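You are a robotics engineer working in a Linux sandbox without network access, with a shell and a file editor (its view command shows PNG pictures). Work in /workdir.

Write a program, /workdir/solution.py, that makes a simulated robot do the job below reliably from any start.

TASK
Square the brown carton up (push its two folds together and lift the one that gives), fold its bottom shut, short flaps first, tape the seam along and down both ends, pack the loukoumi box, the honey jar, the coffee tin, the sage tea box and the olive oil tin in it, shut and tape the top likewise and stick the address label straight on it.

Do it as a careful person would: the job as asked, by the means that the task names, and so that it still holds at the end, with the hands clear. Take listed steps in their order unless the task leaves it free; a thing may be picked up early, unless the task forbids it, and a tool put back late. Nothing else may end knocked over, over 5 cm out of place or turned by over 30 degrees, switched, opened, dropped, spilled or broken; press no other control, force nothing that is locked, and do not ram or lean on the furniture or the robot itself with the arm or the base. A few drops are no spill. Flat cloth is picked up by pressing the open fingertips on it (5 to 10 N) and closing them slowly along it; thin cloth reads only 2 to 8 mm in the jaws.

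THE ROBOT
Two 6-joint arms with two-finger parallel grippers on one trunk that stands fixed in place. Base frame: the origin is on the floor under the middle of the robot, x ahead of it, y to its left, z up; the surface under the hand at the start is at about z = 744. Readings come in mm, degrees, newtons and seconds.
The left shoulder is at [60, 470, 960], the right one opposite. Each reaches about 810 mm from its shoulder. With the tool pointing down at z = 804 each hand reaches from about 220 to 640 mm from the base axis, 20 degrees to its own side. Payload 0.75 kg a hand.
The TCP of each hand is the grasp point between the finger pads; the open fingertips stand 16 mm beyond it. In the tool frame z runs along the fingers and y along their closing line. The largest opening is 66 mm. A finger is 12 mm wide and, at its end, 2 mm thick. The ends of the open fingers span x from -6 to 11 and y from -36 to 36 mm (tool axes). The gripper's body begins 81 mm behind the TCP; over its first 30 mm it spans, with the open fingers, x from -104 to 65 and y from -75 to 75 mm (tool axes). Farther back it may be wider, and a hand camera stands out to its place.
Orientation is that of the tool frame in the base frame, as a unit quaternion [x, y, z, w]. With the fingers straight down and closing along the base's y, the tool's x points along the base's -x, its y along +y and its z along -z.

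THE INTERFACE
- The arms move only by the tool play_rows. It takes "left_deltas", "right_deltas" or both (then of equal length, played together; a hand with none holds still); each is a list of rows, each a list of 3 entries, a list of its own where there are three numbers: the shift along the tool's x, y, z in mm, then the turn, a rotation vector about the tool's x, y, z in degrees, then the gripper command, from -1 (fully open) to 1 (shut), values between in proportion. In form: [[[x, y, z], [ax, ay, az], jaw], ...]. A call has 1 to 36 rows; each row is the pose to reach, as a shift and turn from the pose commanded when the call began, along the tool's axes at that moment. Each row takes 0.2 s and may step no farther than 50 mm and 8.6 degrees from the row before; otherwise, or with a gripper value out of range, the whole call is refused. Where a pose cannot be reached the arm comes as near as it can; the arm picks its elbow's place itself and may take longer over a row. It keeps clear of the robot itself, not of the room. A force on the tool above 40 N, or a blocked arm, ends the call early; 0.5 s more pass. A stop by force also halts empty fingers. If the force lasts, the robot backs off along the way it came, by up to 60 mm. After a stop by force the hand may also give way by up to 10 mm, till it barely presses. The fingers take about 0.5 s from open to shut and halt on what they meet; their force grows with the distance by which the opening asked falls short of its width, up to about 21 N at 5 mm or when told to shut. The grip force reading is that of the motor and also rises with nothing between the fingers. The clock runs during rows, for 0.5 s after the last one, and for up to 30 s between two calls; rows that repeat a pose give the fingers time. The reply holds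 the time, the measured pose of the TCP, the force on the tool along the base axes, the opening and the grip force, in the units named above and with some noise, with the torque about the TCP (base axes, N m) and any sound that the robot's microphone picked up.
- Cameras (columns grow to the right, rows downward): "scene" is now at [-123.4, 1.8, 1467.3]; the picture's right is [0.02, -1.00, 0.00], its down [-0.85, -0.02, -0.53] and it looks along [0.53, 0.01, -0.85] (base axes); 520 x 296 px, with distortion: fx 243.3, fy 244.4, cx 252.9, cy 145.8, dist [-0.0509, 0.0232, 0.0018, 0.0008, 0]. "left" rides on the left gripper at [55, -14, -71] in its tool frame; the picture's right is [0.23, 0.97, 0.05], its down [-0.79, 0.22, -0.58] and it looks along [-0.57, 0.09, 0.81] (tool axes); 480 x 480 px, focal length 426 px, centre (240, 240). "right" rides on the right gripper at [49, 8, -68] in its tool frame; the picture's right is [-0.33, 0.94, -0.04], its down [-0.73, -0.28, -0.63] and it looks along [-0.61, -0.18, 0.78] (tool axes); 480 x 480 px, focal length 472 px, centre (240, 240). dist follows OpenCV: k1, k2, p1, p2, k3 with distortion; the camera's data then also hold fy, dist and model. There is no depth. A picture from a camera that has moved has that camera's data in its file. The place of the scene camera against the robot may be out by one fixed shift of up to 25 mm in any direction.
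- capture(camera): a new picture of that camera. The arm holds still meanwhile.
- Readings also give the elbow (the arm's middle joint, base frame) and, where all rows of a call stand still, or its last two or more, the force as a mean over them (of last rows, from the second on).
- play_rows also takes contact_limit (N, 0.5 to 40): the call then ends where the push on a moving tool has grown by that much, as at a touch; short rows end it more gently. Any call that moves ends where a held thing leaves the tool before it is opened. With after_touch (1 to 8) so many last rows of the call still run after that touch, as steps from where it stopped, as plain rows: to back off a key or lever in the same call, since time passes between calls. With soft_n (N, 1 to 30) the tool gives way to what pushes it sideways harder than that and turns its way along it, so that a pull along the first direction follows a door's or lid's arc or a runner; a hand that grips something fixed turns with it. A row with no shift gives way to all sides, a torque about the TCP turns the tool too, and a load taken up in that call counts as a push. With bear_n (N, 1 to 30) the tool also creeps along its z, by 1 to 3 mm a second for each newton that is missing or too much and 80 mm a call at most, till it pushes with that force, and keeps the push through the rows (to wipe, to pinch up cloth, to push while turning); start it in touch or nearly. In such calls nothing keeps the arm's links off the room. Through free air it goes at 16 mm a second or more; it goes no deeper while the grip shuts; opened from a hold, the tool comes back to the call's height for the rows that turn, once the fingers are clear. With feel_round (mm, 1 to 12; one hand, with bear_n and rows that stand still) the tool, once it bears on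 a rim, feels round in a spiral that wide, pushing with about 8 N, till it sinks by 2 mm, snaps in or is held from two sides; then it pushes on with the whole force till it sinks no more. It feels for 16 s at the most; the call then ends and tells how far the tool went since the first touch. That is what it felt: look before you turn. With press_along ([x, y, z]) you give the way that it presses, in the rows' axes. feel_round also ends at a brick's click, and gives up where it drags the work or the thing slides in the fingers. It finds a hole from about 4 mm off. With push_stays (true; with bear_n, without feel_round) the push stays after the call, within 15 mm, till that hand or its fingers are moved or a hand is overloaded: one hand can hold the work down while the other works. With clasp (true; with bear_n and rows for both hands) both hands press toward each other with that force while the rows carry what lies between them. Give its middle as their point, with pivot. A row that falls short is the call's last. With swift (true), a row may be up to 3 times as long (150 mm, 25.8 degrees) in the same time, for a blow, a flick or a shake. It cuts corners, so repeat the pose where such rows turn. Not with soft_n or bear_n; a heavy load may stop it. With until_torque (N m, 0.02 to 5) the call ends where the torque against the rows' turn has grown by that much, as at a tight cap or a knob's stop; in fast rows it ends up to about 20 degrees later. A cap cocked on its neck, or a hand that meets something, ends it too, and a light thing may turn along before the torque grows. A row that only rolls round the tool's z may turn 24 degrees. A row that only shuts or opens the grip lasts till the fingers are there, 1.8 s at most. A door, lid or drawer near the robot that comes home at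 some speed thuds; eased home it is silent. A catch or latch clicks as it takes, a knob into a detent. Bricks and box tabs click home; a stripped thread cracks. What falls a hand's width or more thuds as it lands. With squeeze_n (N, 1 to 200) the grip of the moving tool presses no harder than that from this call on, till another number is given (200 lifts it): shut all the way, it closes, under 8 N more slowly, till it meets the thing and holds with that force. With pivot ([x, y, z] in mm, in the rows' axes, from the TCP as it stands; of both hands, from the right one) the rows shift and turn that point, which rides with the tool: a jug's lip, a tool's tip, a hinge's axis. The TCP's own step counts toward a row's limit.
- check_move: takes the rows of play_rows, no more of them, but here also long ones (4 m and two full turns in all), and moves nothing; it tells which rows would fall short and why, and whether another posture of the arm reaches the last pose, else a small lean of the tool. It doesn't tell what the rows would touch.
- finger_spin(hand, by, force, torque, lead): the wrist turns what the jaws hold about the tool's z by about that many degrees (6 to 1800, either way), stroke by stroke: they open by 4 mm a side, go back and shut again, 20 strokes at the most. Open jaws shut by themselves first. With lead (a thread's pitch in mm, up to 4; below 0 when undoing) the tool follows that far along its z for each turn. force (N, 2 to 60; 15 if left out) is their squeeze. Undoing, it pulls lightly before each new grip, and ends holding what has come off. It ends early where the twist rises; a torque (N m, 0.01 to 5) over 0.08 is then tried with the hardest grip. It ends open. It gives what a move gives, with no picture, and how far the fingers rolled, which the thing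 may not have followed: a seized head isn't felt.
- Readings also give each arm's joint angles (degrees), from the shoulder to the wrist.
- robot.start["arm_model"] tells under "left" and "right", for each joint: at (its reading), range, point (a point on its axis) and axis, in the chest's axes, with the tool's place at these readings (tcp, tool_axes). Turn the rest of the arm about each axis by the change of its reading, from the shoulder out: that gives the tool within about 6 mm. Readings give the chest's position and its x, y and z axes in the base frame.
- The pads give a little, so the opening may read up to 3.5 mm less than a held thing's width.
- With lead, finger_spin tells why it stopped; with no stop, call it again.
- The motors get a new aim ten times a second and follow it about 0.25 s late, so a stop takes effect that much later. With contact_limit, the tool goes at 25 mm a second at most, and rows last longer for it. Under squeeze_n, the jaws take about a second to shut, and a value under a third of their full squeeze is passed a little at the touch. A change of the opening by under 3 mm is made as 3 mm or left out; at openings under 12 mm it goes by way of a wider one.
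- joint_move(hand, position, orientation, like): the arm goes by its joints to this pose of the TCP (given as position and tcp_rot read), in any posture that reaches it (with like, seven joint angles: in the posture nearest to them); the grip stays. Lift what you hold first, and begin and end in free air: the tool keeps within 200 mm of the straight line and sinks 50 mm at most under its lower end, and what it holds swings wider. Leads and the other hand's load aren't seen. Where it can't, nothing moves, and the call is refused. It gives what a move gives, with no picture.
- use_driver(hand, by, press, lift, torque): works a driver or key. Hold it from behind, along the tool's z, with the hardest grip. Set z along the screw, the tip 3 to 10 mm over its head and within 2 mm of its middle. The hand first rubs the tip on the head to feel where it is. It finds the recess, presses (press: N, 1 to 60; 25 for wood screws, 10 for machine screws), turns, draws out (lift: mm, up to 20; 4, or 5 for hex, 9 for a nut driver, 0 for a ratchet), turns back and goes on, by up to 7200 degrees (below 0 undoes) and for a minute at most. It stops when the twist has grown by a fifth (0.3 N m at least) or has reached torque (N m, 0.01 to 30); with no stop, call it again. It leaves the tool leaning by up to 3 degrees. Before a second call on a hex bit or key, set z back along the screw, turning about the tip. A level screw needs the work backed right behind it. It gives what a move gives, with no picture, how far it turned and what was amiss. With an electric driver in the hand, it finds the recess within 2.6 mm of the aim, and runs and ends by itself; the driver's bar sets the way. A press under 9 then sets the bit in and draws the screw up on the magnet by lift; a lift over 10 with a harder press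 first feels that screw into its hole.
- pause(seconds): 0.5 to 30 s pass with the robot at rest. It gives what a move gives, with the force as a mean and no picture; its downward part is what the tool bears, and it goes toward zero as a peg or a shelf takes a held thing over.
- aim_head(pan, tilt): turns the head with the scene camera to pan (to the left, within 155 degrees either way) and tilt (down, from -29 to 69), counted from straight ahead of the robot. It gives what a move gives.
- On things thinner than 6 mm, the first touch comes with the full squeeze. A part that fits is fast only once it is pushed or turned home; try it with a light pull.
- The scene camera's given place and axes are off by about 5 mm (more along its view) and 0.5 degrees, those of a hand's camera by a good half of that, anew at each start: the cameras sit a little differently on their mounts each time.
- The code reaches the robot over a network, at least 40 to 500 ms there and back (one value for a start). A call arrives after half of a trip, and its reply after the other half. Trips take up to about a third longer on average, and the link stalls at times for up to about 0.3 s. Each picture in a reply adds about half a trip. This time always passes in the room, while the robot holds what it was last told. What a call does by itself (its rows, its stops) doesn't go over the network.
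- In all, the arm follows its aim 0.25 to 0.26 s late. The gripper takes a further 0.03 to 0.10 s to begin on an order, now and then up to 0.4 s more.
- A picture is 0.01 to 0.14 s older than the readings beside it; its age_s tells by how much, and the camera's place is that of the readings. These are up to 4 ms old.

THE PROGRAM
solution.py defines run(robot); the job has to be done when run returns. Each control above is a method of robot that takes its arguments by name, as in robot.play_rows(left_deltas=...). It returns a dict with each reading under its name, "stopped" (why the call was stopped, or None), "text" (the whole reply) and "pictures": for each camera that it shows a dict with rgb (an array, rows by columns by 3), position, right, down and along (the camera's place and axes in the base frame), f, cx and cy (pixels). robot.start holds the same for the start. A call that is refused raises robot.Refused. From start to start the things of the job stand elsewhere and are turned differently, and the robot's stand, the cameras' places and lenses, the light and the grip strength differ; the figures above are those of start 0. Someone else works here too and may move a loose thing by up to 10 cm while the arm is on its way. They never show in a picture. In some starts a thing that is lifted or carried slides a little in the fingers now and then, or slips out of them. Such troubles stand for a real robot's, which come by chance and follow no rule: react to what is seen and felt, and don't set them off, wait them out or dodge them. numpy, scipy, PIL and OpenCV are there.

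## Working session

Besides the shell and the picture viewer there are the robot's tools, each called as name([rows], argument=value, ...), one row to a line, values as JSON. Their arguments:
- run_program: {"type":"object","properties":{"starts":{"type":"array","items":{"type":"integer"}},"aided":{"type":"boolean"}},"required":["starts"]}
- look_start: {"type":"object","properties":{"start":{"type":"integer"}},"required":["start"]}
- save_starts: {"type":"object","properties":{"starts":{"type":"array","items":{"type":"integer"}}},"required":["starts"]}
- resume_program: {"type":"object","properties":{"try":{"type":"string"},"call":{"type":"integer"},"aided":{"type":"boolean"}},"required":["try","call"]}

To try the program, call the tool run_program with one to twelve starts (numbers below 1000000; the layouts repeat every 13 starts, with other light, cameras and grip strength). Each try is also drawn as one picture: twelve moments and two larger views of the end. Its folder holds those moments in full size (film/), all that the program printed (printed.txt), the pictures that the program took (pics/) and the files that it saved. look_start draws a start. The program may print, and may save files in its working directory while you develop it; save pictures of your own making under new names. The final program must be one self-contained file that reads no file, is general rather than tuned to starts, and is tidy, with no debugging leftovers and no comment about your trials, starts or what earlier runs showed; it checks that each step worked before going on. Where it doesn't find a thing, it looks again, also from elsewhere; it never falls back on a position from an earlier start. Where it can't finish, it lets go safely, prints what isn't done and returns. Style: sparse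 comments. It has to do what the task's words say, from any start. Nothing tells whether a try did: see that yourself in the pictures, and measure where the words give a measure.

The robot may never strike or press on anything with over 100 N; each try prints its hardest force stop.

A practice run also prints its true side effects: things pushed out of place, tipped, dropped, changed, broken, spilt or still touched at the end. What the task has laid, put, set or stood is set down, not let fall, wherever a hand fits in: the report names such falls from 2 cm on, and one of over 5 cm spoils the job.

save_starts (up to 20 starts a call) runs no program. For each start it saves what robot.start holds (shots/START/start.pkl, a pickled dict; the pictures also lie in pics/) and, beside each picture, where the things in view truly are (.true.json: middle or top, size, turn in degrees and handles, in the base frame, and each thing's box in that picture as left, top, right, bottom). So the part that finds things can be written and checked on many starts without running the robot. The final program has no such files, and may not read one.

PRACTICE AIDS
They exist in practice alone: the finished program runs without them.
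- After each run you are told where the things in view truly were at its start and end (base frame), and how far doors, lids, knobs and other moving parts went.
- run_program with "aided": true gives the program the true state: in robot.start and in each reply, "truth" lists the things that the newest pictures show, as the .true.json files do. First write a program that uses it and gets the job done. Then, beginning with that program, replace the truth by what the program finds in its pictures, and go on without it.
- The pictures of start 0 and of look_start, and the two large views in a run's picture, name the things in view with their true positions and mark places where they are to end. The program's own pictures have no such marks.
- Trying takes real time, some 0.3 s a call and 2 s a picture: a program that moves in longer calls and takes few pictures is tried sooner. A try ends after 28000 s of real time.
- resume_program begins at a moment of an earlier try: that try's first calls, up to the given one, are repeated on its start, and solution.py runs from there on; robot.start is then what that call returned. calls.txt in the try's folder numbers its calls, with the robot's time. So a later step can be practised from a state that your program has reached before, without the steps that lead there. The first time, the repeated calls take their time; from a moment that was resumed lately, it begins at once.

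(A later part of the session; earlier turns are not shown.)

```bash
cd /workdir && cat src/sight.py src/pack.py src/label.py
```

```text
# ---------------------------------------------------------------- looking

# Postures from which the hands see the table with their joints spread widely.
SURVEY = {"left": [(-11, -29, 129, 15, 68, -82), (2, 7, 119, 52, 76, -38), (-6, 1, 123, -103, -26, -7),
                   (37, 40, 75, -88, -20, -14), (57, -41, 154, -65, 44, -9), (44, 5, 96, -39, 48, -19),
                   (53, 0, 93, -41, 81, -78), (49, 7, 119, 8, -20, -158), (69, 53, 45, -49, 97, -160),
                   (74, 40, 69, -91, 80, -22), (64, 32, 73, -10, 58, 75), (15, 1, 93, 44, 82, 77)],
          "right": [(-41, 10, 128, 45, 94, -19), (3, -6, 115, -26, 56, -117), (30, 34, 55, 7, 65, -114),
                    (69, 51, 48, -64, 101, -157), (52, -8, 97, -40, 86, -74), (48, 7, 134, -62, 80, 30),
                    (37, 6, 89, 9, 50, 66), (29, -4, 142, -82, -48, 158), (-15, 1, 130, 78, 48, 135),
                    (8, -10, 102, 46, 82, 78), (-31, -1, 118, 61, 67, 33), (-18, 12, 103, 74, 87, 3)]}


def clear_of_arms(view, arms):
    """The pixels that the robot and what it holds do not cover."""
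    mask = np.zeros(view.free.shape, np.uint8)
    for arm in arms:
        centres, radii, _ = arm_balls(arm, arm.true_q, arm.width)
        depth = (centres - view.p) @ view.R[:, 2]
        sizes = (radii + (5 if view.hand == arm.name else 13)) * view.focal[0] / np.maximum(depth, 1)
        for u, size in zip(view.project(centres)[depth > radii + 8], sizes[depth > radii + 8]):
            cv2.circle(mask, tuple(u.round().astype(int).tolist()), int(size) + 1, 1, -1)
    if not view.hand:
        cv2.fillPoly(mask, [view.project([(x, y * side, 830) for x, side in ((155, 1), (-20, -1))
                                          for y in range(-700, 701, 100)]).round().astype(np.int32)], 1)
    return mask == 0


class Sight(Planner):
    def __init__(self, robot):
        super().__init__(robot)
        self.cameras = self.carton = self.gun = None
        self.blue, self.things, self.clutter = {}, {}, np.zeros((0, 2))

    def look(self, arm=None):
        view = super().look(arm)
        if self.cameras:
            self.cameras.place([view])
            view.tones = tones(view.rgb) - self.blue[view.hand]
        view.free = clear_of_arms(view, self.arms)
        return view

    def tour(self):
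        self.table = 744.0
        self.room = {"low": [Box((500, 0, 770), np.eye(3), (900, 2400, 160))],
                     "far": [Box((850, 0, 880), np.eye(3), (420, 2400, 270))]}
        for arm in self.arms:
            self.park(arm, jaw=OPEN)
        self.call("aim_head", pan=-9, tilt=50)
        views = []
        for arm in self.arms:
            for q in SURVEY[arm.name]:
                self.travel(arm, vec(*q))
                views.append(self.look(arm))
            self.park(arm)
        return views + [self.look()]

    def survey(self):
        views = self.tour()
        found = adjust(views[:-1], feature_tracks(views[:-1]))
        expect(found, "the hand cameras show too little to calibrate the arms")
        self.cameras = Cameras(*found[:2])
        self.take_stock(views)
        for arm in self.arms:
            arm.trim = self.cameras.x[self.cameras.columns(arm.name)]
            self.jump(arm, arm.aim.p, arm.aim.R, arm.solve(arm.aim.p, arm.aim.R, arm.aim_q))

    def take_stock(self, views):
        """Finds the table's colour and all things, and trues the cameras on them."""
        middle = grid(range(330, 720, 8), range(-620, 380, 8), [self.table])
        for hand in ("left", "right", None):
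            seen = np.vstack([pick(tones(v.rgb) * v.free[..., None], v.project(middle)) for v in views if v.hand == hand])
            seen = seen[seen[:, 2] > 4.3]
            cool = seen[:, 1] - seen[:, 0]
            self.blue[hand] = np.median(seen[cool > np.percentile(cool, 80) - 0.12], 0)
        for v in views:
            v.tones = tones(v.rgb) - self.blue[v.hand]
        flat = find(carton_model(Carton((400, -150, self.table + BOARD), turn_z(-90), 2.7), 0.1, height=10), views[::2],
                    range(-160, 200, 20), range(-140, 160, 20), range(-40, 41, 8), reaches=(35, 25, 18, 12, 8, 5))
        fit([flat], views, (30, 20, 12, 8), self.cameras)
        expect(flat.match > 0.3, "the carton is not to be seen")
        self.table = flat.carton(flat.x).p[2] - BOARD
        rest = without(views, flat.shape(flat.x))
        models = [self.search(name, rest) for name in (GUN, LABEL, *GOODS)]
        models = [m for m in models if m.match > 0.35]
        fit([flat, *models], views, (8, 5, 4, 3), self.cameras)
        self.carton = flat.carton(flat.x)
        self.table = self.carton.p[2] - BOARD
        leaflet = find(leaflet_model(self.table), rest, range(560, 1060, 20), range(-500, 200, 20), range(-24, 25, 12),
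                       reaches=(80, 60, 45, 30, 18, 12, 8))
        R = turn_z(leaflet.x[2]) @ turn_y(29)
        self.room = {"leaflet": [Box(vec(*leaflet.x[:2], self.table) + R @ vec(60, 0, 151), R, (140, 450, 320))]}
        for m in models:
            self.note(m.thing(m.x))
        self.map_table(views)
        return flat, leaflet, models

    def search(self, name, views):
        """Looks for a thing wherever such a thing may be."""
        size = {GUN: (307, 125, 58), LABEL: (76, 114, 0.2)}.get(name) or GOODS[name][0]
        size = self.things[name].size if name in self.things else size
        model = thing_model(Thing(name, (0, 0, self.table + (75.5 if name == LABEL else size[2] / 2)), 0, size),
                            0.001 if name in self.things else 0.06)
        if name == GUN:
            return find(model, views, range(230, 780, 16), range(-780, -330, 16), range(-84, 109, 12), range(-60, 61, 20))
        if name == LABEL:
            return find(model, views, range(350, 800, 10), range(-120, 400, 10), range(-135, -44, 15))
        return find(model, views, range(200, 800, 8), range(-260, 520, 8), spins=range(0, 180, 180 if size[0] == size[1] else 30))

    def note(self, thing):
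        R = turn_z(thing.yaw)
        self.things[thing.name], self.room[thing.name] = thing, [thing.box()]
        if thing.name == GUN:
            self.room[GUN] = [Box(thing.p + R @ vec(*at, 0), R, size) for at, size in GUN_BLOCKS]
        if thing.name == LABEL:
            self.room["feeder"] = [Box(thing.p + R @ vec(0, 25.5, -38.5), R, (120, 118, 74))]
        return thing

    def map_table(self, views):
        """Notes the places at which there is no table, or something unknown on it."""
        xs, ys = range(100, 1000, 10), range(-1000, 800, 10)
        places = grid(xs, ys, [self.table])
        seen = np.array([pick(v.free, v.project(places)) * (1 if v.hand else 2) for v in views])
        blue = np.array([pick(painted(v, ("table",)), v.project(places)) for v in views])
        bare = ((seen * blue).sum(0) > 0.4 * seen.sum(0) + 0.1).reshape(len(xs), -1).astype(np.uint8)
        _, parts, stats, _ = cv2.connectedComponentsWithStats(cv2.morphologyEx(bare, cv2.MORPH_OPEN, np.ones((4, 4))))
        large = 1 + np.flatnonzero(stats[1:, 4] > 0.25 * stats[1:, 4].max())
        top = cv2.fillConvexPoly(0 * bare, cv2.convexHull(cv2.findNonZero(np.isin(parts, large).astype(np.uint8))), 1)
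        known = (distance(places, self.obstacles() + self.carton.boxes()) < 60).reshape(bare.shape)
        strange = cv2.morphologyEx(((bare == 0) & ~known).astype(np.uint8), cv2.MORPH_OPEN, np.ones((3, 3)))
        self.clutter = places[((top == 0) | (strange > 0)).ravel(), :2]

    def table_at(self, p):
        return np.linalg.norm(self.clutter - p[:2], axis=1).min() - 5

    def room_at(self, p):
        return min(self.table_at(p), distance(p, self.obstacles()))

    def glance(self, target, radius):
        """Pictures from the head and from each hand that faces the target."""
        views = [self.look()]
        for arm in self.arms:
            to = (target - arm.p) @ arm.R - arm.mount[0]
            if unit(to) @ arm.mount[1][:, 2] > cosd(24 + np.degrees(np.arctan2(radius, norm(to)))):
                views.append(self.look(arm))
        return views

    def others(self, name=None):
        """The shapes of what stands on the table, but for one thing."""
        models = [thing_model(thing) for key, thing in self.things.items() if key != name and key in self.room]
        return [part for m in models for part in m.shape(m.x)]

    def see_carton(self, opening=1.5):
        c = self.carton
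        flaps = [0.1 if c.flaps[wall, HEAD] == 90 else 2 + c.flaps[wall, HEAD] / 8 for wall in range(4)]
        model, views = carton_model(c, opening, flaps), without(self.glance(c.middle, 110), self.others())
        best = copy(model)
        fit([best], views, (26, 20, 14, 10, 7, 5, 3))
        if best.match < 0.6:
            span = range(-140, 141, 14)
            best = max(best, find(model, views, span, span, range(-30, 31, 10)), key=lambda m: m.match)
        expect(best.match > 0.45, "the carton is not as expected")
        self.carton = best.carton(best.x)
        return self.carton

    def see_thing(self, name):
        """Where the thing is now; if it has been moved, the hands have a closer look."""
        if name in self.things:
            model = thing_model(self.things[name])
            fit([model], without([self.look()], carton_parts(self.carton)), (12, 8, 5))
            if model.match > 0.4 and norm((model.x - model.mean)[:2]) < 6 or model.tries < 12:
                return self.note(self.things[name])
        return self.seek(name)

    def seek(self, name):
        boxes, views = self.carton.boxes() + [Box((500, 0, self.table), np.eye(3), (900, 2000, 160))], []
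        self.room.pop(name, None)
        for arm in self.arms:
            self.park(arm, self.carton.boxes(), OPEN)
        views.append(self.look())
        for sight in ([], [(400, 250), (600, 200)], [(400, -100), (600, -100), (450, -550)]):
            for x, y in sight:
                at = vec(x, y, self.table)
                views.append(self.peek(self.left if y > 0 else self.right, at + vec(-90, 0, 380), at, boxes))
            model = self.search(name, without(views, carton_parts(self.carton) + self.others(name)))
            if model.match > 0.25:
                at = model.thing(model.x).p
                arm = self.left if at[1] > 0 else self.right
                for side in (-40, 40):
                    eye = at + 130 * turn_z(heading(shoulder(arm.name) - at) + side)[:, 0] + 240 * Z
                    views.append(self.peek(arm, eye, at, boxes))
                self.park(arm, boxes)
                model = self.search(name, without(views, carton_parts(self.carton)))
                if model.match > 0.4:
                    return self.note(model.thing(model.x))
        raise Trouble(f"the {name} is not to be seen")

    def confirm(self, arm, thing):
        """By how much the thing lies off its noted place, as the hand above it sees it."""
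        model = thing_model(thing)
        model.spread[:3] = 6
        fit([model], without([self.look(arm)], carton_parts(self.carton)), (14, 10, 6, 4, 3))
        expect(model.match > 0.3 or model.tries < 15, f"the {thing.name} is no longer there")
        return model.thing(model.x).p - thing.p

    def see_gun(self):
        """How the gun hangs in the jaws."""
        arm, (p, R) = self.right, self.gun

        def hang(x):
            return turn_y(x[2]) @ p + vec(x[0], 0, x[1]), turn_y(x[2]) @ R

        def shape(x):
            p, R = hang(x)
            return gun_parts(arm.p + arm.R @ p, arm.R @ R)

        model, arm.held = Model(shape, [0, 0, 0], [4, 4, 6], "orange", "red"), []
        fit([model], self.glance(model.points(model.x).mean(0), 60), (26, 20, 14, 10, 7, 5, 3))
        expect(model.match > 0.3, "the tape gun is not in the hand as expected")
        p, R = self.gun = hang(model.x)
        arm.held = [(*(p + R @ ball[:3]), ball[3]) for ball in GUN_BALLS]


# ---------------------------------------------------------------- packing

# Where each thing goes in the carton (along, across), and the heading and tilt with which the hand fits in.
LAYOUT = {"loukoumi box": (20, 10, 124, 19), "honey jar": (-72, -39, 230, 33), "coffee tin": (8, -40, 232, 32),
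          "sage tea box": (25, 36, 90, 27), "olive oil tin": (-57, 37, 123, 27)}


def grip(thing, tilt, toward):
    """The way down to a grip near the thing's top."""
    way = Way(thing.p + (thing.size[2] / 2 - 5 - 0.0022 * tilt ** 2) * Z, leaning(tilt, toward))
    return [back(way, 0, 75), back(way, 0, 35), way]


def carrying(thing, there, tilt, start, turn, height):
    """The path that takes a thing there, with its foot at this height between."""
    take, put = grip(thing, tilt, start), grip(there, tilt, start + turn)
    a, b = take[-1].p, put[-1].p
    level = a[2] + height - thing.p[2] + thing.size[2] / 2
    over = [Way(vec(*(a + t * (b - a))[:2], level), leaning(tilt, start + t * turn)) for t in np.linspace(0, 1, 7)]
    return take + over + put


class Packing(Handling):
    def carry(self, arm, thing, plan, width, gape):
        ways, q = plan
        self.travel(arm, q[0], self.carton.boxes() + [thing.box()], OPEN)
        self.move(arm, ways[1], step=10, free=True)
        self.move(arm, ways[2], step=10)
        self.grasp(arm, thing.name, width, 8, 10 if "box" in thing.name else 200)
        self.move(arm, *ways[3:-3], step=20, free=True)
        self.move(arm, ways[-3], step=12, free=True)
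        self.move(arm, *ways[-2:], step=9)
        self.jaws(arm, jaw_for(gape), squeeze_n=200)
        self.move(arm, ways[-2], ways[-3], ways[-4], step=14)

    def plan_packing(self, thing, mate=None):
        c, (s, n, toward, tilt) = self.carton, LAYOUT[thing.name]
        there = thing.at((*(c.middle + s * c.R[:, 0] + n * c.R[:, 2])[:2], self.table + 6 + thing.size[2] / 2), 0)
        options = [carrying(thing, there, tilt, start, (c.yaw + toward - start) % 360 - around, self.table + 205)
                   for start in thing.yaw + np.arange(0, 360, 20 if thing.round else 180) for around in (0, 360)]
        return self.choose(self.right, options, c.boxes(), min(66, thing.size[1] + 20), mate=mate, room=8, least=3)

    def handovers(self, thing):
        """Free places within both hands' reach from which the right hand can pack this thing."""
        spots, places = [], []
        for x, y in product(range(240, 560, 25), range(-150, 180, 25)):
            p = vec(x, y, thing.p[2] - 1)
            room = min(self.room_at(p), distance(p, self.carton.boxes()) - 45) - thing.size[0] / 2
            if room > 8:
                spots.append((max(norm(p - shoulder(hand)) for hand in SIDE) - 2 * min(room, 45), *p))
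        for (cost, *p), yaw in product(sorted(spots)[:40], range(0, 180, 180 if thing.round else 20)):
            with suppress(Trouble):
                self.plan_packing(thing.at(p, yaw), mate=False)
                places.append((thing.at(p, yaw), 0.03 * cost - self.rating[0]))
            if len(places) > (8 if thing.round else 30):
                break
        return places

    def bring_near(self, thing):
        boxes, places, plans = self.carton.boxes(), self.handovers(thing), []
        sides = [0] if thing.round or thing.size[0] > 57 else [0, 90]
        for arm, tilt, side in product(self.arms, (12, 28, 42, 56, 70), sides):
            skews = [0] if thing.round or side or thing.size[1] > 46 else [0, -20, 20]
            starts = list(product(thing.yaw + side + np.arange(0, 360, 15 if thing.round else 180), skews))
            ends = [(there, there.yaw + side + k, cost) for there, cost in places
                    for k in range(0, 360, 30 if thing.round else 180)]
            with suppress(Trouble):
                takes = [grip(thing, tilt, start + skew) for start, skew in starts]
                costs = np.array([0.4 * abs(skew) for _, skew in starts])
                start = sum(starts[takes.index(self.choose(arm, takes, boxes, 66, costs, least=4, mate=False)[0])])
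                merit = self.rating[0] - 0.1 * tilt - 0.05 * side
                paths = [carrying(thing, there, tilt, start, wrap(end - start), self.table + 100) for there, end, _ in ends]
                plan = self.choose(arm, paths, boxes, 66, np.array([e[2] for e in ends]), least=4, mate=False)
                plans.append((merit + self.rating[0], arm, plan, ends[paths.index(plan[0])][0], side))
        expect(plans, f"no way to fetch the {thing.name}")
        _, arm, plan, there, side = max(plans, key=lambda p: p[0])
        self.park(self.other(arm), boxes)
        self.carry(arm, thing, plan, thing.size[0 if side else 1], 66)
        self.things[thing.name] = there.at(there.p + Z, there.yaw)
        self.park(self.left, boxes)

    def pack(self, name):
        thing = self.see_thing(name)
        del self.room[name]
        try:
            plan = self.plan_packing(thing)
        except Trouble:
            self.bring_near(thing)
            thing = self.see_thing(name)
            del self.room[name]
            plan = self.plan_packing(thing)
        self.carry(self.right, thing, plan, thing.size[1], thing.size[1] + 12)
        self.see_carton()

    def make_room(self):
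        """Pushes the loukoumi box to the right end wall."""
        c, arm = self.carton, self.right

        def way(s, n, z, toward, tilt):
            at = vec(*(c.middle + s * c.R[:, 0] + n * c.R[:, 2])[:2], self.table + z)
            return tip_at(at, leaning(tilt, c.yaw + toward))

        ways = [way(-35, 2, 215, 30, 4), way(-35, 2, 26, 30, 4), way(-8, 2, 26, 25, 6), way(25, 0, 26, 5, 10),
                way(66, 0, 26, 0, 26), way(35, 0, 30, 0, 20), way(30, 0, 215, 0, 20)]
        self.move(arm, *self.approach(arm, [ways], c.boxes(), jaw_for(50), least=-5), step=9)
        self.see_carton()




# ---------------------------------------------------------------- the label

def pinch(at, along, dip, skew, flip):
    """The fingertips at this place on a label that runs on along a level direction, sloping down by dip."""
    return tip_at(at, rot(np.cross(Z, along), dip) @ turn_z(skew) @ frame(along, y=flip * Z))


class Labelling(Taping):
    def label_place(self, side):
        return self.carton.middle + 39 * side * self.carton.R[:, 2] + 52.5 * Z

    def plan_laying(self, hold, mate=None):
        """The label's far end comes down first; also gives the side of the seam."""
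        a, kinds = self.carton.R[:, 0], list(product((1, -1), (16, 22, 30)))
        options = [[pinch(self.label_place(side) + (57 - 96 * cosd(slope)) * a + (96 * sind(slope) + up) * Z, a, dip, *hold)
                    for slope, up in ((dip + 15, 50), (dip + 15, 18), (dip + 15, 0), (22, 0), (13, 0), (6, 0))]
                   for side, dip in kinds]
        ways, q = self.choose(self.left, options, touched(self.carton.boxes(), 30), 0,
                              np.array([0.2 * dip for _, dip in kinds]), mate=mate)
        return ways, q, kinds[options.index(ways)][0]

    def take_label(self):
        arm, c, label = self.left, self.carton, self.see_thing(LABEL)
        u = turn_z(wrap(label.yaw + 90, 180))[:, 0]
        at, kinds, costs = label.p - 40 * u, [], []
        for hold in product(range(-45, 31, 15), (1, -1)):
            with suppress(Trouble):
                self.plan_laying(hold, mate=False)
                kinds += [(dip, *hold) for dip in (12, 22, 32)]
                costs += [0.05 * (dip + abs(hold[0])) - self.rating[0] for dip in (12, 22, 32)]
        options = [[pinch(at + s * u + z * Z, u, dip + more, *hold) for s, z, more in
                    ((-50, 50 * sind(dip), 0), (-25, 25 * sind(dip), 0), (0, 0, 0), (4, 25, 8), (25, 65, 15), (45, 130, 15))]
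                   for dip, *hold in kinds]
        lying = self.room.pop(label.name)
        ways, q = self.choose(arm, options, c.boxes(), 30, np.array(costs), room=8, least=0)
        self.travel(arm, q[0], c.boxes() + lying, jaw_for(30))
        self.move(arm, ways[1], step=10, free=True)
        self.move(arm, ways[2], step=8)
        self.jaws(arm, SHUT, 8)
        self.move(arm, *ways[3:], step=5)
        hold = kinds[options.index(ways)][1:]
        axes = pinch(at, X, 0, *hold).R.T
        arm.held = [(*(TIP * Z + axes @ vec(s, n, -s / 4)), 18) for s, n in product((20, 50, 80), (-22, 22))]
        return hold

    def lay_label(self, hold):
        left, right, c = self.left, self.right, self.carton
        a, boxes, balls, left.held = c.R[:, 0], c.boxes(), left.held, []
        ways, q, side = self.plan_laying(hold)
        left.held = balls
        self.travel(left, q[0], boxes, pace=0.6)
        self.move(left, ways[1], step=8, free=True)
        self.spy()
        self.move(left, *ways[2:], step=4)
        left.held = []
        self.spy()

        def presses(R, *places):
            return [tip_at(self.label_place(side) + s * a + up * Z, R, push=-push * Z)
                    for s in places for up, push in ((14, 0), (0, 0), (0, 8), (0, 8), (0, 8), (0, 0), (14, 0))]

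        leans = [leaning(tilt, c.yaw + 180, roll) for tilt, roll in product((0, 15, 30), (0, 180))]
        options = [[back(presses(R, 42)[0], 0, 50)] + presses(R, 42, 18) for R in leans]
        ways = self.approach(right, options, touched(boxes, 30), jaw_for(40), room=8)
        self.move(right, *ways[:-2], step=7)
        self.spy()
        self.move(left, *[back(left.aim, 0, 7, jaw_for(16))] * 4, back(left.aim, 60, 0), back(left.aim, 90, 70), step=7)
        self.spy()
        self.move(right, *ways[-2:], *presses(ways[0].R, -2, -20, -36, -50, 52), step=7)
        self.move(right, back(right.aim, 0, 70))
        self.spy()
```

```bash
cd /workdir && grep -l "def lock" -r runs/*/ --include=*.py | sort | head -40 | tr '\n' ' '; ls runs/073_start4; for r in $(ls -d runs/0[3-6]*); do if grep -q "lock" $r/log.txt 2>/dev/null; then echo $r; fi; done | tr '\n' ' '
```

```text
runs/069_start4/solution.py runs/069_start5/solution.py runs/070_start4/solution.py runs/071_start4/solution.py runs/072_start4/solution.py runs/073_start4/solution.py calls.txt
film
film.png
log.txt
pics
printed.txt
rec.pkl
seen.pkl
solution.py
states.pkl
views.pkl
```

```bash
cd /workdir && ls old old/cal | head -30; ls runs | tr '\n' ' '; for f in e3 e4 e5 e6 e7 e8 e9 f7 f8; do echo "--- $f"; head -c 300 $f.py; done
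```

```text
old:
cal
calib.py
carton.py
dev.py
dev0.py
dev_v2.py
kin.py
motion.py
plan.py

old/cal:
0.pkl
1.pkl
002_start1 003_start0 004_start0 005_start0 006_start0 006_start1 007_start0 008_start0 009_start0 010_start0 011_start0 012_start0 013_start0 014_start0 015_start1 016_start1 017_start1 018_start1 019_start1 020_start1 021_start0 022_start0 023_start0 024_start0 025_start0 026_start0 027_start0 028_start0 029_start0 030_start0 031_start0 032_start0 033_start0 034_start0 035_start0 036_start0 037_start0 038_start0 039_start0 040_start0 041_start0 042_start0 043_start0 044_start0 045_start0 046_start0 047_start0 048_start0 049_start0 050_start0 051_start0 052_start0 053_start0 054_start0 055_start0 056_start0 057_start0 058_start0 059_start0 060_start0 061_start0 062_start0 063_start0 064_start0 065_start0 066_start0 067_start0 067_start1 067_start10 067_start11 067_start2 067_start3 067_start4 067_start5 067_start6 067_start7 067_start8 067_start9 068_start12 069_start4 069_start5 070_start4 071_start4 072_start4 073_start4 --- e3
def main(robot):
    g=dev_rig(robot,0,35);L,R=g.arms;T=g.table
    a=vec(cosd(-73),sind(-73),0);b=np.cross(Z,a);c=vec(448,-169,T)
    def P(u,v,z): return c+u*a+v*b+z*Z
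    V=-30
    def F(t,k,jaw,f,down=0,inn=0):
        RR=frame(-a*sind(k)-Z*cosd(k),y=-a)
        p=P(120+160*cosd(t),V,4+160*sind(--- e4
def main(robot):
    g=dev_rig(robot,1);L,R=g.arms;T=g.table
    g.move_both({L:[Way(vec(330,300,1050),DOWN,OPEN)],R:[Way(vec(380,-400,1050),DOWN,OPEN)]})
    g.call('aim_head',pan=-8,tilt=48)
    u=vec(cosd(-33),sind(-33),0);v=np.cross(Z,u);c=vec(481,-536,T)
    h=c-82*u-16.5*v+27*Z
    RR=frame(u*--- e5
def main(robot):
    g=dev_rig(robot,1,27);L,R=g.arms;T=g.table
    u=vec(-.624,0,.782);G=np.column_stack([u,Y,np.cross(u,Y)]);rol=vec(-131.9,-33,188.3)
    R.load=3.5;R.load_at=vec(-65,16,96);R.push_at=rol
    def W(p,d,f=0,go=vec(.64,.768,0)):
        w=np.cross(-Z,-go);M=rot(w,-d)@np.column_stack--- e6
def balls_of(c,way):
    out=[]
    for b in c.boards().values():
        for i in (-1,0,1):
            for j in (-1,1): out.append((*(way.R.T@(b.p+b.R@(b.half*[i,j,0])-way.p)),2))
    return out
def main(robot):
    g=dev_rig(robot,0,54);L,R=g.arms;T=g.table
    g.room['leaflet']=Box((904,-190,880--- e7
def fold_pair(g,c,jobs,end,to,r=58,tilts=(20,30,40,50),keep=False):
    plans={};mate=False
    fs={wall:np.r_[c.flaps[wall,end]-25,np.linspace(c.flaps[wall,end],to,7)] for wall,s in jobs.values()}
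    for arm,(wall,s) in jobs.items():
        def on(f,R):
            p,al,way,out=c.flap(wall,end,f)--- e8

def main(robot):
    g,L,R,c=setup(robot,554,64,1);T=g.table
    for k in LAYOUT: del g.room[k]
    Job.spy=spy_label
    g.park(L,c.boxes())
    g.call('aim_head',pan=-5,tilt=48)
    g.peek(R,vec(660,-260,900),vec(880,-230,790),c.boxes())
    g.peek(R,vec(330,-400,950),vec(400,-150,850),c.boxes())--- e9
def flip(g,c,m1,f=12):
    T=g.table;a=unit(c.R[:,0]*[1,1,0]);m0=c.middle*[1,1,0];m1=vec(*m1,0)
    def W(arm,o,t,out,z,tilt,push,sense):
        s=-arm.side
        RR=rot(np.cross(Z,-s*a),tilt*o[0])@rot(a,sense*180*t)@leaning(90,heading(-s*a),o[1])
        return Way(m0+t*(m1-m0)+s*(124+out)*a+(T+--- f7
def push_plan(g,arm,c,wall,end,to,r=58,ss=(0,),tilts=(10,20,30,40,50,60),mate=None,lead=25,least=-3):
    f0=c.flaps[wall,end];fs=np.r_[f0-lead,np.linspace(f0,to,7)]
    def on(f,R,s):
        p,al,way,out=c.flap(wall,end,f)
        return tip_at(p+s*al+r*way+3*out,R)
    h=heading(-c.wall(wall)[2])--- f8
def setup(robot,call,run,taped=False):
    g=dev_rig(robot,0,call,run=run)
    g.room['leaflet']=Box((904,-190,880),turn_z(9),(190,420,270))
    t=g.things['red tape gun']=Thing('red tape gun',(618,-587,770),40,(310,125,56));g.room[t.name]=t.box()
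    a=turn_z(-85)[:,0]
    g.carton=Carton((336,-153
```

```bash
cd /workdir && cat src/fit.py; sed -n 1,141p src/kin.py | grep -n "^def \|^class \|^[A-Z_]* *=" 
```

```text
# ---------------------------------------------------------------- fitting shapes to pictures

# Log red/green, log blue/green and log brightness, counted from the table's: means, then spreads.
PAINTS = {"table": (0, 0, -.1, .045, .05, .3), "brown": (.38, -.55, 0, .075, .14, .5),
          "orange": (.62, -.95, .1, .09, .26, .5), "red": (1.1, -.15, -.2, .24, .2, .6),
          "pink": (.5, -.05, .3, .12, .06, .5), "gold": (.23, -.55, .4, .06, .2, .3),
          "yellow": (.27, -1.3, .3, .08, .2, .5), "green": (-.3, -.5, -.6, .15, .2, .6),
          "white": (.11, -.1, .6, .04, .055, .17), "glare": (.03, -.1, .68, .05, .09, .1),
          "maroon": (.65, -.05, -.9, .16, .11, .3)}


def tones(rgb):
    r, g, b = np.moveaxis(np.log(cv2.GaussianBlur(rgb.astype(np.float32), (0, 0), 0.6) + 25), 2, 0)
    return np.dstack([r - g, b - g, np.maximum(np.maximum(r, g), b)])


def painted(view, paints):
    """For each pixel, how likely it has one of these paints."""
    def unlike(paint):
        mean, spread = np.float32(PAINTS[paint]).reshape(2, 3)
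        return (((view.tones - mean) / spread) ** 2).sum(2)

    if paints not in view.maps:
        rival = 10 if "table" in paints else np.minimum(unlike("table"), 10)
        view.maps[paints] = 0.5 + 0.5 * np.tanh((rival - np.min([unlike(p) for p in paints], 0)) / 4)
    return view.maps[paints]


def pick(image, pixels):
    """The image's values at an array of pixels; zero outside."""
    flat = np.clip(pixels, -9, 9999).reshape(-1, 1, 2).astype(np.float32)
    parts = [cv2.remap(image.astype(np.float32, copy=False), flat[k:k + 30000], None, cv2.INTER_LINEAR)
             for k in range(0, len(flat), 30000)]
    return np.concatenate(parts).reshape(*pixels.shape[:-1], *image.shape[2:])


def corners(p, R, size, sides=4):
    """The corners of a box or, with more sides, of a cylinder."""
    a = (np.arange(2 * sides) + 0.5) * 360 / sides
    ring = np.column_stack([cosd(a), sind(a)]) * (2 ** 0.5 if sides == 4 else 1.01)
    return p + (np.column_stack([ring, np.repeat([-1, 1], sides)]) * np.asarray(size) / 2) @ R.T


class Model:
    """shape(x) gives the corners of convex parts; x is expected within spread of its first value."""

    def __init__(self, shape, x, spread, *paints):
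        self.shape, self.paints, self.spread = shape, paints, vec(*spread)
        self.x, self.mean = vec(*x), vec(*x)
        self.hits = self.tries = 0

    @property
    def match(self):
        return self.hits / (self.tries + 3)

    def points(self, x):
        return np.vstack(self.shape(x))


def outline(view, parts):
    """Places on the outline, as weights of the corners, and their outward normals."""
    mask, first, spans, pixels = np.zeros(view.free.shape, np.uint8), 0, [], view.project(np.vstack(parts))
    for part in parts:
        u = pixels[first:first + len(part)]
        if ((part - view.p) @ view.R[:, 2]).min() > 25:
            hull = cv2.convexHull(u.astype(np.float32), returnPoints=False)[:, 0]
            cv2.fillConvexPoly(mask, u[hull].round().astype(np.int32), 1)
            ends = np.r_[0, np.cumsum(np.linalg.norm(u[np.roll(hull, -1)] - u[hull], axis=1))]
            at = np.interp(np.arange(1, ends[-1], 6 if view.hand else 1.5), ends, np.arange(len(ends)))
            k = at.astype(int)
            spans += zip(first + hull[k], first + np.roll(hull, -1)[k], at - k)
        first += len(part)
    if not spans:
        return np.zeros((0, first)), np.zeros((0, 2))
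    i, j, t = map(np.array, zip(*spans))
    way = pixels[j] - pixels[i]
    at, normal = pixels[i] + t[:, None] * way, way[:, ::-1] * [1, -1] / np.linalg.norm(way, axis=1, keepdims=True)
    ok = (pick(mask, at + 2 * normal) < 0.2) & (pick(view.free, at) > 0.99)
    every = np.eye(first)
    return every[i[ok]] * (1 - t[ok, None]) + every[j[ok]] * t[ok, None], normal[ok]


def edges(view, model, reach):
    """Where the paint ends, within reach (mm) of the outline: corner weights, normals, pixels, places tried."""
    parts = model.shape(model.x)
    weights, normal = outline(view, parts)
    if not len(normal):
        return weights, normal, normal, 0
    points = np.vstack(parts)
    at = weights @ view.project(points)
    n = int(np.clip(reach * view.focal[0] / norm(points.mean(0) - view.p), 2, 60)) + 4
    steps, rows = np.arange(-n, n + 1.0), np.arange(len(at))
    line = at[:, None] + steps[:, None] * normal[:, None]
    paint, free = pick(painted(view, model.paints), line), pick(view.free, line)
    drop = cv2.filter2D(paint, -1, np.float32([[1, 1, 1, 0, -1, -1, -1]]) / 3) * cv2.erode(free, np.ones((1, 7)))
    run = np.cumsum((paint - 0.35) * free, 1)
    beyond = (np.maximum.accumulate(run[:, ::-1], 1)[:, ::-1] - run) / n
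    best = 4 + (drop * (1 - 0.4 * (steps / n) ** 2) - 2 * beyond)[:, 4:-4].argmax(1)
    near = pick(view.rgb, line[rows[:, None], best[:, None] + np.arange(-4, 5)])
    slope = np.maximum(np.einsum("nkc,nc->nk", near[:, :-2] - near[:, 2:], near[:, 1] - near[:, -2]), 0)
    peak = 1 + slope[:, 1:-1].argmax(1)
    a, b, c = (slope[rows, peak + k] for k in (-1, 0, 1))
    offset = steps[best] + peak - 3 + np.clip((c - a) / np.maximum(4 * b - 2 * a - 2 * c, 1), -1, 1)
    ok = (drop - beyond)[rows, best] > 0.42
    return weights[ok], normal[ok], (at + offset[:, None] * normal)[ok], len(at)


def fit(models, views, reaches=(14, 10, 7, 5, 3, 3), cameras=None):
    """Fits the models' outlines; cameras, if given, is refined along with them."""
    sizes = np.cumsum([0] + [len(m.x) for m in models])
    own = sizes[-1]
    for reach in reaches:
        H = np.diag(np.r_[np.concatenate([m.spread ** -2 for m in models]), np.zeros(len(cameras.x) if cameras else 0)])
        g = np.r_[np.concatenate([(m.x - m.mean) / m.spread ** 2 for m in models]), np.zeros(len(H) - own)]
        if cameras:
            H[own:, own:], g[own:] = cameras.sure, cameras.sure @ (cameras.x - cameras.mean)
        nudged = [cameras.nudged(v) if cameras else ([], []) for v in views]
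        for m, first in zip(models, sizes):
            points = m.points(m.x)
            moved = np.array([m.points(m.x + 0.01 * e) for e in np.eye(len(m.x))])
            m.hits = m.tries = 0
            for v, (columns, others) in zip(views, nudged):
                weights, normal, seen, tries = edges(v, m, reach)
                u = v.project(points)
                r = ((weights @ u - seen) * normal).sum(1)
                rates = np.array([*v.project(moved.reshape(-1, 3)).reshape(len(m.x), -1, 2),
                                  *[o.project(points) for o in others]]) - u
                J = 100 * ((weights @ rates) * normal).sum(2)
                zoom = v.focal[0] / norm(points.mean(0) - v.p)
                w = (0.5 if v.hand else 2) / (1 + (r / (0.5 + 0.25 * reach * zoom)) ** 2)
                k = np.r_[first:first + len(m.x), own + np.array(columns, int)]
                H[np.ix_(k, k)] += (J * w) @ J.T
                g[k] += (J * w) @ r
                m.hits, m.tries = m.hits + (np.abs(r) < 0.7 + 1.5 * zoom).sum(), m.tries + tries
        step = -np.linalg.solve(H, g)
        for m, first in zip(models, sizes):
            m.x = m.x + step[first:first + len(m.x)]
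        if cameras:
            cameras.x = cameras.x + step[own:]
            cameras.place(views)


def likely_places(model, views, xs, ys, turns):
    """Values of x, which begins with place and yaw, at which the model has more of its paint than around."""
    shifts, shares = grid(xs, ys), []
    for turn in turns:
        parts = model.shape(model.x + turn * (np.arange(len(model.x)) == 2))
        inner = np.vstack([p.mean(0) + k * (p[::1 + len(p) // 9] - p.mean(0))
                           for p in parts for k in ((0.7,) if np.ptp(p, axis=0).max() < 350 else (0.3, 0.6, 0.8, 0.93))])
        places = (np.column_stack([shifts, np.zeros(len(shifts))])[:, None] + inner).reshape(-1, 3)
        yes, count = 0, 0.5 * len(inner)
        for v in views:
            u = v.project(places).reshape(len(shifts), -1, 2)
            yes = yes + pick(v.free * painted(v, model.paints), u).sum(1) * (1 if v.hand else 2)
            count = count + pick(0.3 + 0.7 * v.free, u).sum(1) * (1 if v.hand else 2)
        shares.append(yes / count)
    share = np.max(shares, 0).reshape(len(xs), -1).astype(np.float32)
    span = int(1.5 * np.ptp(inner[:, :2], axis=0).max() / (xs[1] - xs[0])) | 1
    merit = (share - 0.7 * cv2.morphologyEx(share, cv2.MORPH_OPEN, np.ones((span, span)))).ravel()
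    while merit.max() > 0.05:
        k = merit.argmax()
        merit[np.linalg.norm(shifts - shifts[k], axis=1) < 35] = 0
        yield model.x + np.r_[shifts[k], turns[np.argmax(shares, 0)[k]], np.zeros(len(model.x) - 3)]


def find(model, views, xs, ys, turns=(0,), spins=(0,), reaches=(26, 20, 14, 10, 7, 5, 3)):
    """Fits the model at the likeliest places, in each of the spins, till its outline is there."""
    best = copy(model)
    for _, x in zip(range(8), likely_places(model, views, xs, ys, turns)):
        for spin in spins:
            m = copy(model)
            m.x = m.mean = x + spin * (np.arange(len(x)) == 2)
            fit([m], views, reaches)
            best = max(best, m, key=lambda k: k.match - 0.002 * norm((k.x - k.mean) / k.spread) ** 2)
        if best.match > 0.55:
            break
    return best


def without(views, parts):
    """The views with these convex parts blanked out."""
    views = [copy(v) for v in views]
    for v in views:
        mask = np.zeros(v.free.shape, np.uint8)
        for part in parts:
            if ((part - v.p) @ v.R[:, 2]).min() > 10:
                cv2.fillConvexPoly(mask, cv2.convexHull(v.project(part).round().astype(np.int32)), 1)
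        v.free = v.free & (cv2.dilate(mask, np.ones((3, 3))) == 0)
    return views


def grid(*axes):
    return np.array(list(product(*axes)), float)


class Cameras:
    """Both arms' trims, then the scene camera's shift and turn."""

    def __init__(self, trims, covariance):
        self.x = self.mean = np.r_[trims.ravel(), np.zeros(6)]
        self.sure = np.diag(np.r_[np.tile(SPREAD, 2), [15.0] * 3, [0.5] * 3] ** -2)
        self.sure[:-6, :-6] = 0.7 * self.sure[:-6, :-6] + 0.3 * np.linalg.inv(covariance)

    def columns(self, hand):
        n = len(SPREAD)
        return np.arange(*{"left": (0, n), "right": (n, 2 * n), None: (2 * n, 2 * n + 6)}[hand])

    def place(self, views):
        for v in views:
            v.place(self.x[self.columns(v.hand)])

    def nudged(self, view):
        k = self.columns(view.hand)
        return k, [copy(view).place(self.x[k] + 0.01 * e) for e in np.eye(len(k))]


# Usual size and paints.
GOODS = {"loukoumi box": ((100, 52, 33), "pink"), "honey jar": ((53, 53, 64), "gold", "orange"),
         "coffee tin": ((55, 55, 72), "red", "maroon", "white", "glare"), "sage tea box": ((62, 42, 70), "yellow"),
         "olive oil tin": ((52, 34, 72), "green")}
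GUN, LABEL = "red tape gun", "address label"
GUN_BLOCKS = [((35, 5), (112, 120, 58)), ((115, -40), (80, 55, 58)), ((-88, -16.5), (134, 26, 34))]
GUN_BALLS = [(138, -52, 15, 14), (138, -52, 43, 14), (35, 8.5, 29, 56), (95, -30, 29, 30), (-40, -16.5, 29, 18)]
FRINGE = 1.7    # by which things are larger than their paint


def gun_parts(p, R):
    return [corners(p + R @ vec(35, 8.5, 29), R, (108, 108, 48), 24), corners(p + R @ vec(-90, -16.5, 29), R, (125, 22, 30))]


def thing_model(thing, slack=0.001):
    """Also has thing(x); slack is the share by which the size may differ."""
    def moved(x):
        size = x[[3, 3 if thing.round else 4, 5]]
        if thing.name not in GOODS:
            return thing.at((*x[:2], thing.p[2] + x[5] - thing.size[2]), x[2])
        return Thing(thing.name, (*x[:2], thing.p[2] + (x[5] - thing.size[2]) / 2), 0 if thing.round else x[2], size)

    def shape(x):
        t = moved(x)
        if t.name == GUN:
            return gun_parts(t.p - 29 * Z, turn_z(t.yaw))
        return [corners(t.p, turn_z(t.yaw), t.size - FRINGE * (t.name in GOODS), 20 if t.round else 4)]

    spread = slack * (thing.size if thing.name in GOODS else np.full(3, 60))
    paints = {GUN: ("orange", "red"), LABEL: ("white", "glare")}.get(thing.name) or GOODS[thing.name][1:]
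    model = Model(shape, [*thing.p[:2], thing.yaw, *thing.size], [30, 30, 30, *spread], *paints)
    model.thing = moved
    return model


def leaflet_model(table):
    def shape(x):
        R = turn_z(x[2]) @ turn_y(29)
        return [corners(vec(*x[:2], table) + 151 * R[:, 2], R, (2, 420, 302))]

    return Model(shape, [0, 0, 0], [40, 40, 20], "white")


def carton_parts(c):
    return [corners(b.p, b.R, 2 * b.half) for b in c.boxes()]


def carton_model(c, opening, flaps=(0.1,) * 4, height=0.02):
    """Also has carton(x); opening and flaps are how far these may differ from c."""
    def carton(x):
        k = c.but({(wall, HEAD): x[5 + wall] for wall in range(4)}, x[4])
        return k.moved(k.middle + x[[0, 1, 3]], turn_z(x[2]))

    model = Model(lambda x: carton_parts(carton(x)),
                  [0, 0, 0, 0, c.opening, *[c.flaps[wall, HEAD] for wall in range(4)]],
                  [30, 30, 15, height, opening, *flaps], "brown")
    model.carton = carton
    return model
12:SIDE = {"left": 1.0, "right": -1.0}
15:def vec(*a):
19:def unit(v):
24:def norm(v):
28:def rot(axis, deg):
32:def expm(v):
36:def logm(R):
40:def wrap(a, period=360.0):
44:def heading(v):
48:def sind(a):
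52:def cosd(a):
56:def frame(z, x=None, y=None):
66:LIMITS = np.array([[-175, 175], [-104, 70], [20, 170], [-175, 175], [-105, 126], [-175, 175]], float)
69:def shoulder(hand):
73:def plane_turn(a, i, j):
80:def turn_y(a):
84:def turn_z(a):
88:def chain(hand, q):
99:def postures(hand, p, R):
115:def margin(q):
119:def jacobian(hand, q):
130:def torques(hand, q, point, force):
136:def own_weight(hand, q):
```

```bash
cd /workdir && for r in 011 012 013 014; do echo "--- $r"; sed -n '/^def main/,$p' runs/${r}_start0/solution.py | head -40 | cut -c1-220; done
```

```text
--- 011
def main(robot):
    g=dev_rig(robot,0);L,R=g.arms;T=g.table
    a=vec(cosd(-81),sind(-81),0);b=np.cross(Z,a);c=vec(462,-140,T)
    def P(u,v,z): return c+u*a+v*b+z*Z
    RL=frame(unit(a+b*.7)*sind(20)-Z*cosd(20),x=-a)
    RR=frame(b*sind(47)-Z*cosd(47),y=b)
    g.move_both({L:[Way(vec(330,300,1050),DOWN,jaw_for(60))],R:[Way(vec(380,-400,1050),DOWN,jaw_for(30))]})
    g.call('aim_head',pan=-8,tilt=48)
    def F(v,z,j=None,w=15,u=90): return tip_at(P(u,v,z)+w*RR[:,1],RR,j)
    log(postures('right',F(-140,0).p,RR))
    g.jump(R,F(-145,80).p,RR)
    g.jump(L,tip_at(P(-110,-20,100),RL).p,RL)
    g.move_both({L:[tip_at(P(-108,-20,20),RL)],R:[F(-145,12)]})
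    g.move_both({L:[tip_at(P(-108,-20,6),RL)],R:[F(-145,-3)]},step=4)
    g.look(R)
    g.move(R,F(-138,2),F(-126,2),step=3);g.look(R)
    g.move(R,F(-122,7),step=1.5);g.look(R)
    for v,z in[(-122,15),(-120,30),(-112,50),(-100,70)]:
        g.move(R,F(v,z),step=3);g.look(R);g.look(L);g.look()
    g.move(R,F(-150,75),step=6);g.look(L);g.look()
--- 012
def main(robot):
    g=dev_rig(robot,0);L,R=g.arms;T=g.table
    a=vec(cosd(-81),sind(-81),0);b=np.cross(Z,a);c=vec(462,-140,T)
    def P(u,v,z): return c+u*a+v*b+z*Z
    RL=frame(a*sind(8)-Z*cosd(8),x=-a)
    RR=frame(-a*sind(25)-Z*cosd(25),y=-a)
    g.move_both({L:[Way(vec(330,300,1050),DOWN,jaw_for(36))],R:[Way(vec(380,-400,1050),DOWN,OPEN)]})
    g.call('aim_head',pan=-8,tilt=48)
    V=-85
    def F(u,z): return tip_at(P(u,V,z)+33*RR[:,1],RR)
    g.jump(R,F(300,100).p,RR)
    g.jump(L,tip_at(P(-140,V,100),RL).p,RL)
    g.move_both({L:[tip_at(P(-130,V,20),RL)],R:[F(300,20)]})
    g.move_both({L:[tip_at(P(-130,V,-4),RL)],R:[F(300,-2)]},step=4)
    g.move(R,F(280,0),F(264,0),step=4)
    g.look(L);g.look(R)
    g.move(R,F(258,30),step=3);g.look();g.look(L);g.look(R)
    for k in range(1,8):
        g.move(R,F(258-7*k,30),step=2)
        g.look()
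        if TRUTH['brown carton left wall']['now']>5: break
    g.look(L);g.look(R)
    for t in (25,45,65,85,100):
        g.move(R,F(102+160*cosd(t),160*sind(t)-8),step=6)
        g.look()
    g.look(L);g.look(R)
    g.move(R,F(200,170),step=6)
    g.look()
    g.call('pause',seconds=10);g.look()
--- 013
def main(robot):
    g=dev_rig(robot,0);L,R=g.arms;T=g.table
    a=vec(cosd(-81),sind(-81),0);b=np.cross(Z,a);c=vec(462,-140,T)
    def P(u,v,z): return c+u*a+v*b+z*Z
    RL=frame(a*sind(35)-Z*cosd(35),y=-a)
    RR=frame(-a*sind(35)-Z*cosd(35),y=-a)
    g.move_both({L:[Way(vec(330,300,1050),DOWN,SHUT)],R:[Way(vec(380,-400,1050),DOWN,SHUT)]})
    g.call('aim_head',pan=-8,tilt=48)
    V=-35
    RL=frame(a*sind(16)-Z*cosd(16),x=-a)
    def F(u,z,f=0): return tip_at(P(u,V,z),RR,push=-a*f)
    def G(u,z,f=0): return tip_at(P(u,V,z),RL,push=a*f)
    g.jump(R,F(300,100).p,RR)
    g.jump(L,G(-135,130).p,RL)
    g.move_both({L:[G(-135,20)],R:[F(330,40)]})
    g.move(L,G(-135,2),step=4)
    g.move(L,G(-80,2),step=6)
    g.look();g.look(L)
    t=TRUTH['brown carton left wall'];c=vec(*t['pivot']);b=-unit(vec(*t['axis'])*[1,1,0]);a=np.cross(b,Z);c=c-40*a;c[2]=T
    log(c,a)
    for h in (8,10,6):
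        g.move(R,F(300,40),F(300,h),step=8)
        g.move(R,F(281,h),step=3)
        g.move_both({L:[G(-126,2,10)],R:[F(272,h,10)]},step=2);g.look()
        g.move_both({L:[G(-126,2,10)],R:[F(270,30,10)]},step=3);g.look()
        g.move_both({L:[G(-120,2,20)],R:[F(255,30,20)]},step=2);g.look();g.look(R)
        if TRUTH['brown carton left wall']['now']>5: break
        g.move_both({L:[G(-126,2,5)],R:[F(275,h,5)]},step=3)
        g.move_both({L:[G(-126,2,0)],R:[F(300,h,0)]},step=4)
    else: return
    for t in (45,65,85,100):
        g.move_both({L:[G(-126,2,5)],R:[F(120+160*cosd(t),160*sind(t)+3,5)]},step=6)
        g.look()
--- 014
def main(robot):
    g=dev_rig(robot,0,21);L,R=g.arms;T=g.table
    a=vec(cosd(-73),sind(-73),0);b=np.cross(Z,a);c=vec(450,-175,T)
    def P(u,v,z): return c+u*a+v*b+z*Z
    RR=R.R
    V=(R.tip-c)@b; log(V,(L.tip-c)@b,(L.tip-c)@a)
    RL=frame(a*sind(48)-Z*cosd(48),x=-a)
    def F(u,z,f=0): return tip_at(P(u,V,z),RR,push=-a*f)
    def G(u,z,f=0): return tip_at(P(u,-20,z),RL,push=a*f)
    g.move(L,G(-124,9,3),turn=3);g.look()
    for t in (45,30,10,45,60,40,20,60,80,95,70,40,20):
        g.move_both({L:[G(-124,9,3)],R:[F(122+160*cosd(t),160*sind(t)-3,0)]*6},step=8)
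        g.look()
```

```bash
cd /workdir && for r in 021 022 023 024 025 026 027; do echo "--- $r $(sed -n '/^def main/,$p' runs/${r}_start0/solution.py | sed -n 2p | cut -c1-80)"; done; cat e3.py | cut -c1-200
```

```text
--- 021     g=dev_rig(robot,0,21);L,R=g.arms;T=g.table
--- 022     g=dev_rig(robot,0,29);L,R=g.arms;T=g.table
--- 023     g=dev_rig(robot,0,29);L,R=g.arms;T=g.table
--- 024     g=dev_rig(robot,0,29);L,R=g.arms;T=g.table
--- 025     g=dev_rig(robot,0,35);L,R=g.arms;T=g.table
--- 026     g=dev_rig(robot,0,54);L,R=g.arms;T=g.table
--- 027     g=dev_rig(robot,0,54);L,R=g.arms;T=g.table
def main(robot):
    g=dev_rig(robot,0,35);L,R=g.arms;T=g.table
    a=vec(cosd(-73),sind(-73),0);b=np.cross(Z,a);c=vec(448,-169,T)
    def P(u,v,z): return c+u*a+v*b+z*Z
    V=-30
    def F(t,k,jaw,f,down=0,inn=0):
        RR=frame(-a*sind(k)-Z*cosd(k),y=-a)
        p=P(120+160*cosd(t),V,4+160*sind(t));d=unit(P(-120,V,4)-p)
        return tip_at(p+inn*RR[:,2],RR,jaw,push=d*f-down*Z)
    def G(f,h,r=62):
        z=rot(Z,h)@a*cosd(8)-Z*sind(8)
        return tip_at(P(-122+r*sind(f),-46-r*cosd(f),115),frame(z,x=-Z))
    w=G(-50,15,90);g.jump(L,w.p+50*Z,w.R,min(postures('left',w.p+50*Z-L.trim[6:9],w.R),key=lambda q:abs(q[3])));g.move(L,G(-35,15))
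    for f,h in ((30,15),(-20,15),(60,25),(0,25),(90,45),(110,58),(90,58),(60,50)):
        f0=np.degrees(np.arctan2((L.tip-P(-122,-46,0))@a,-(L.tip-P(-122,-46,0))@b))
        g.move(L,*[G(x,h) for x in np.linspace(f0,f,5)],step=8);g.look()
    robot.play_rows(right_deltas=[[[0,0,-4*k],[0,0,0],jaw_for(24)] for k in range(1,20)]);g.look()
    g.call('pause',seconds=10);g.look()
```

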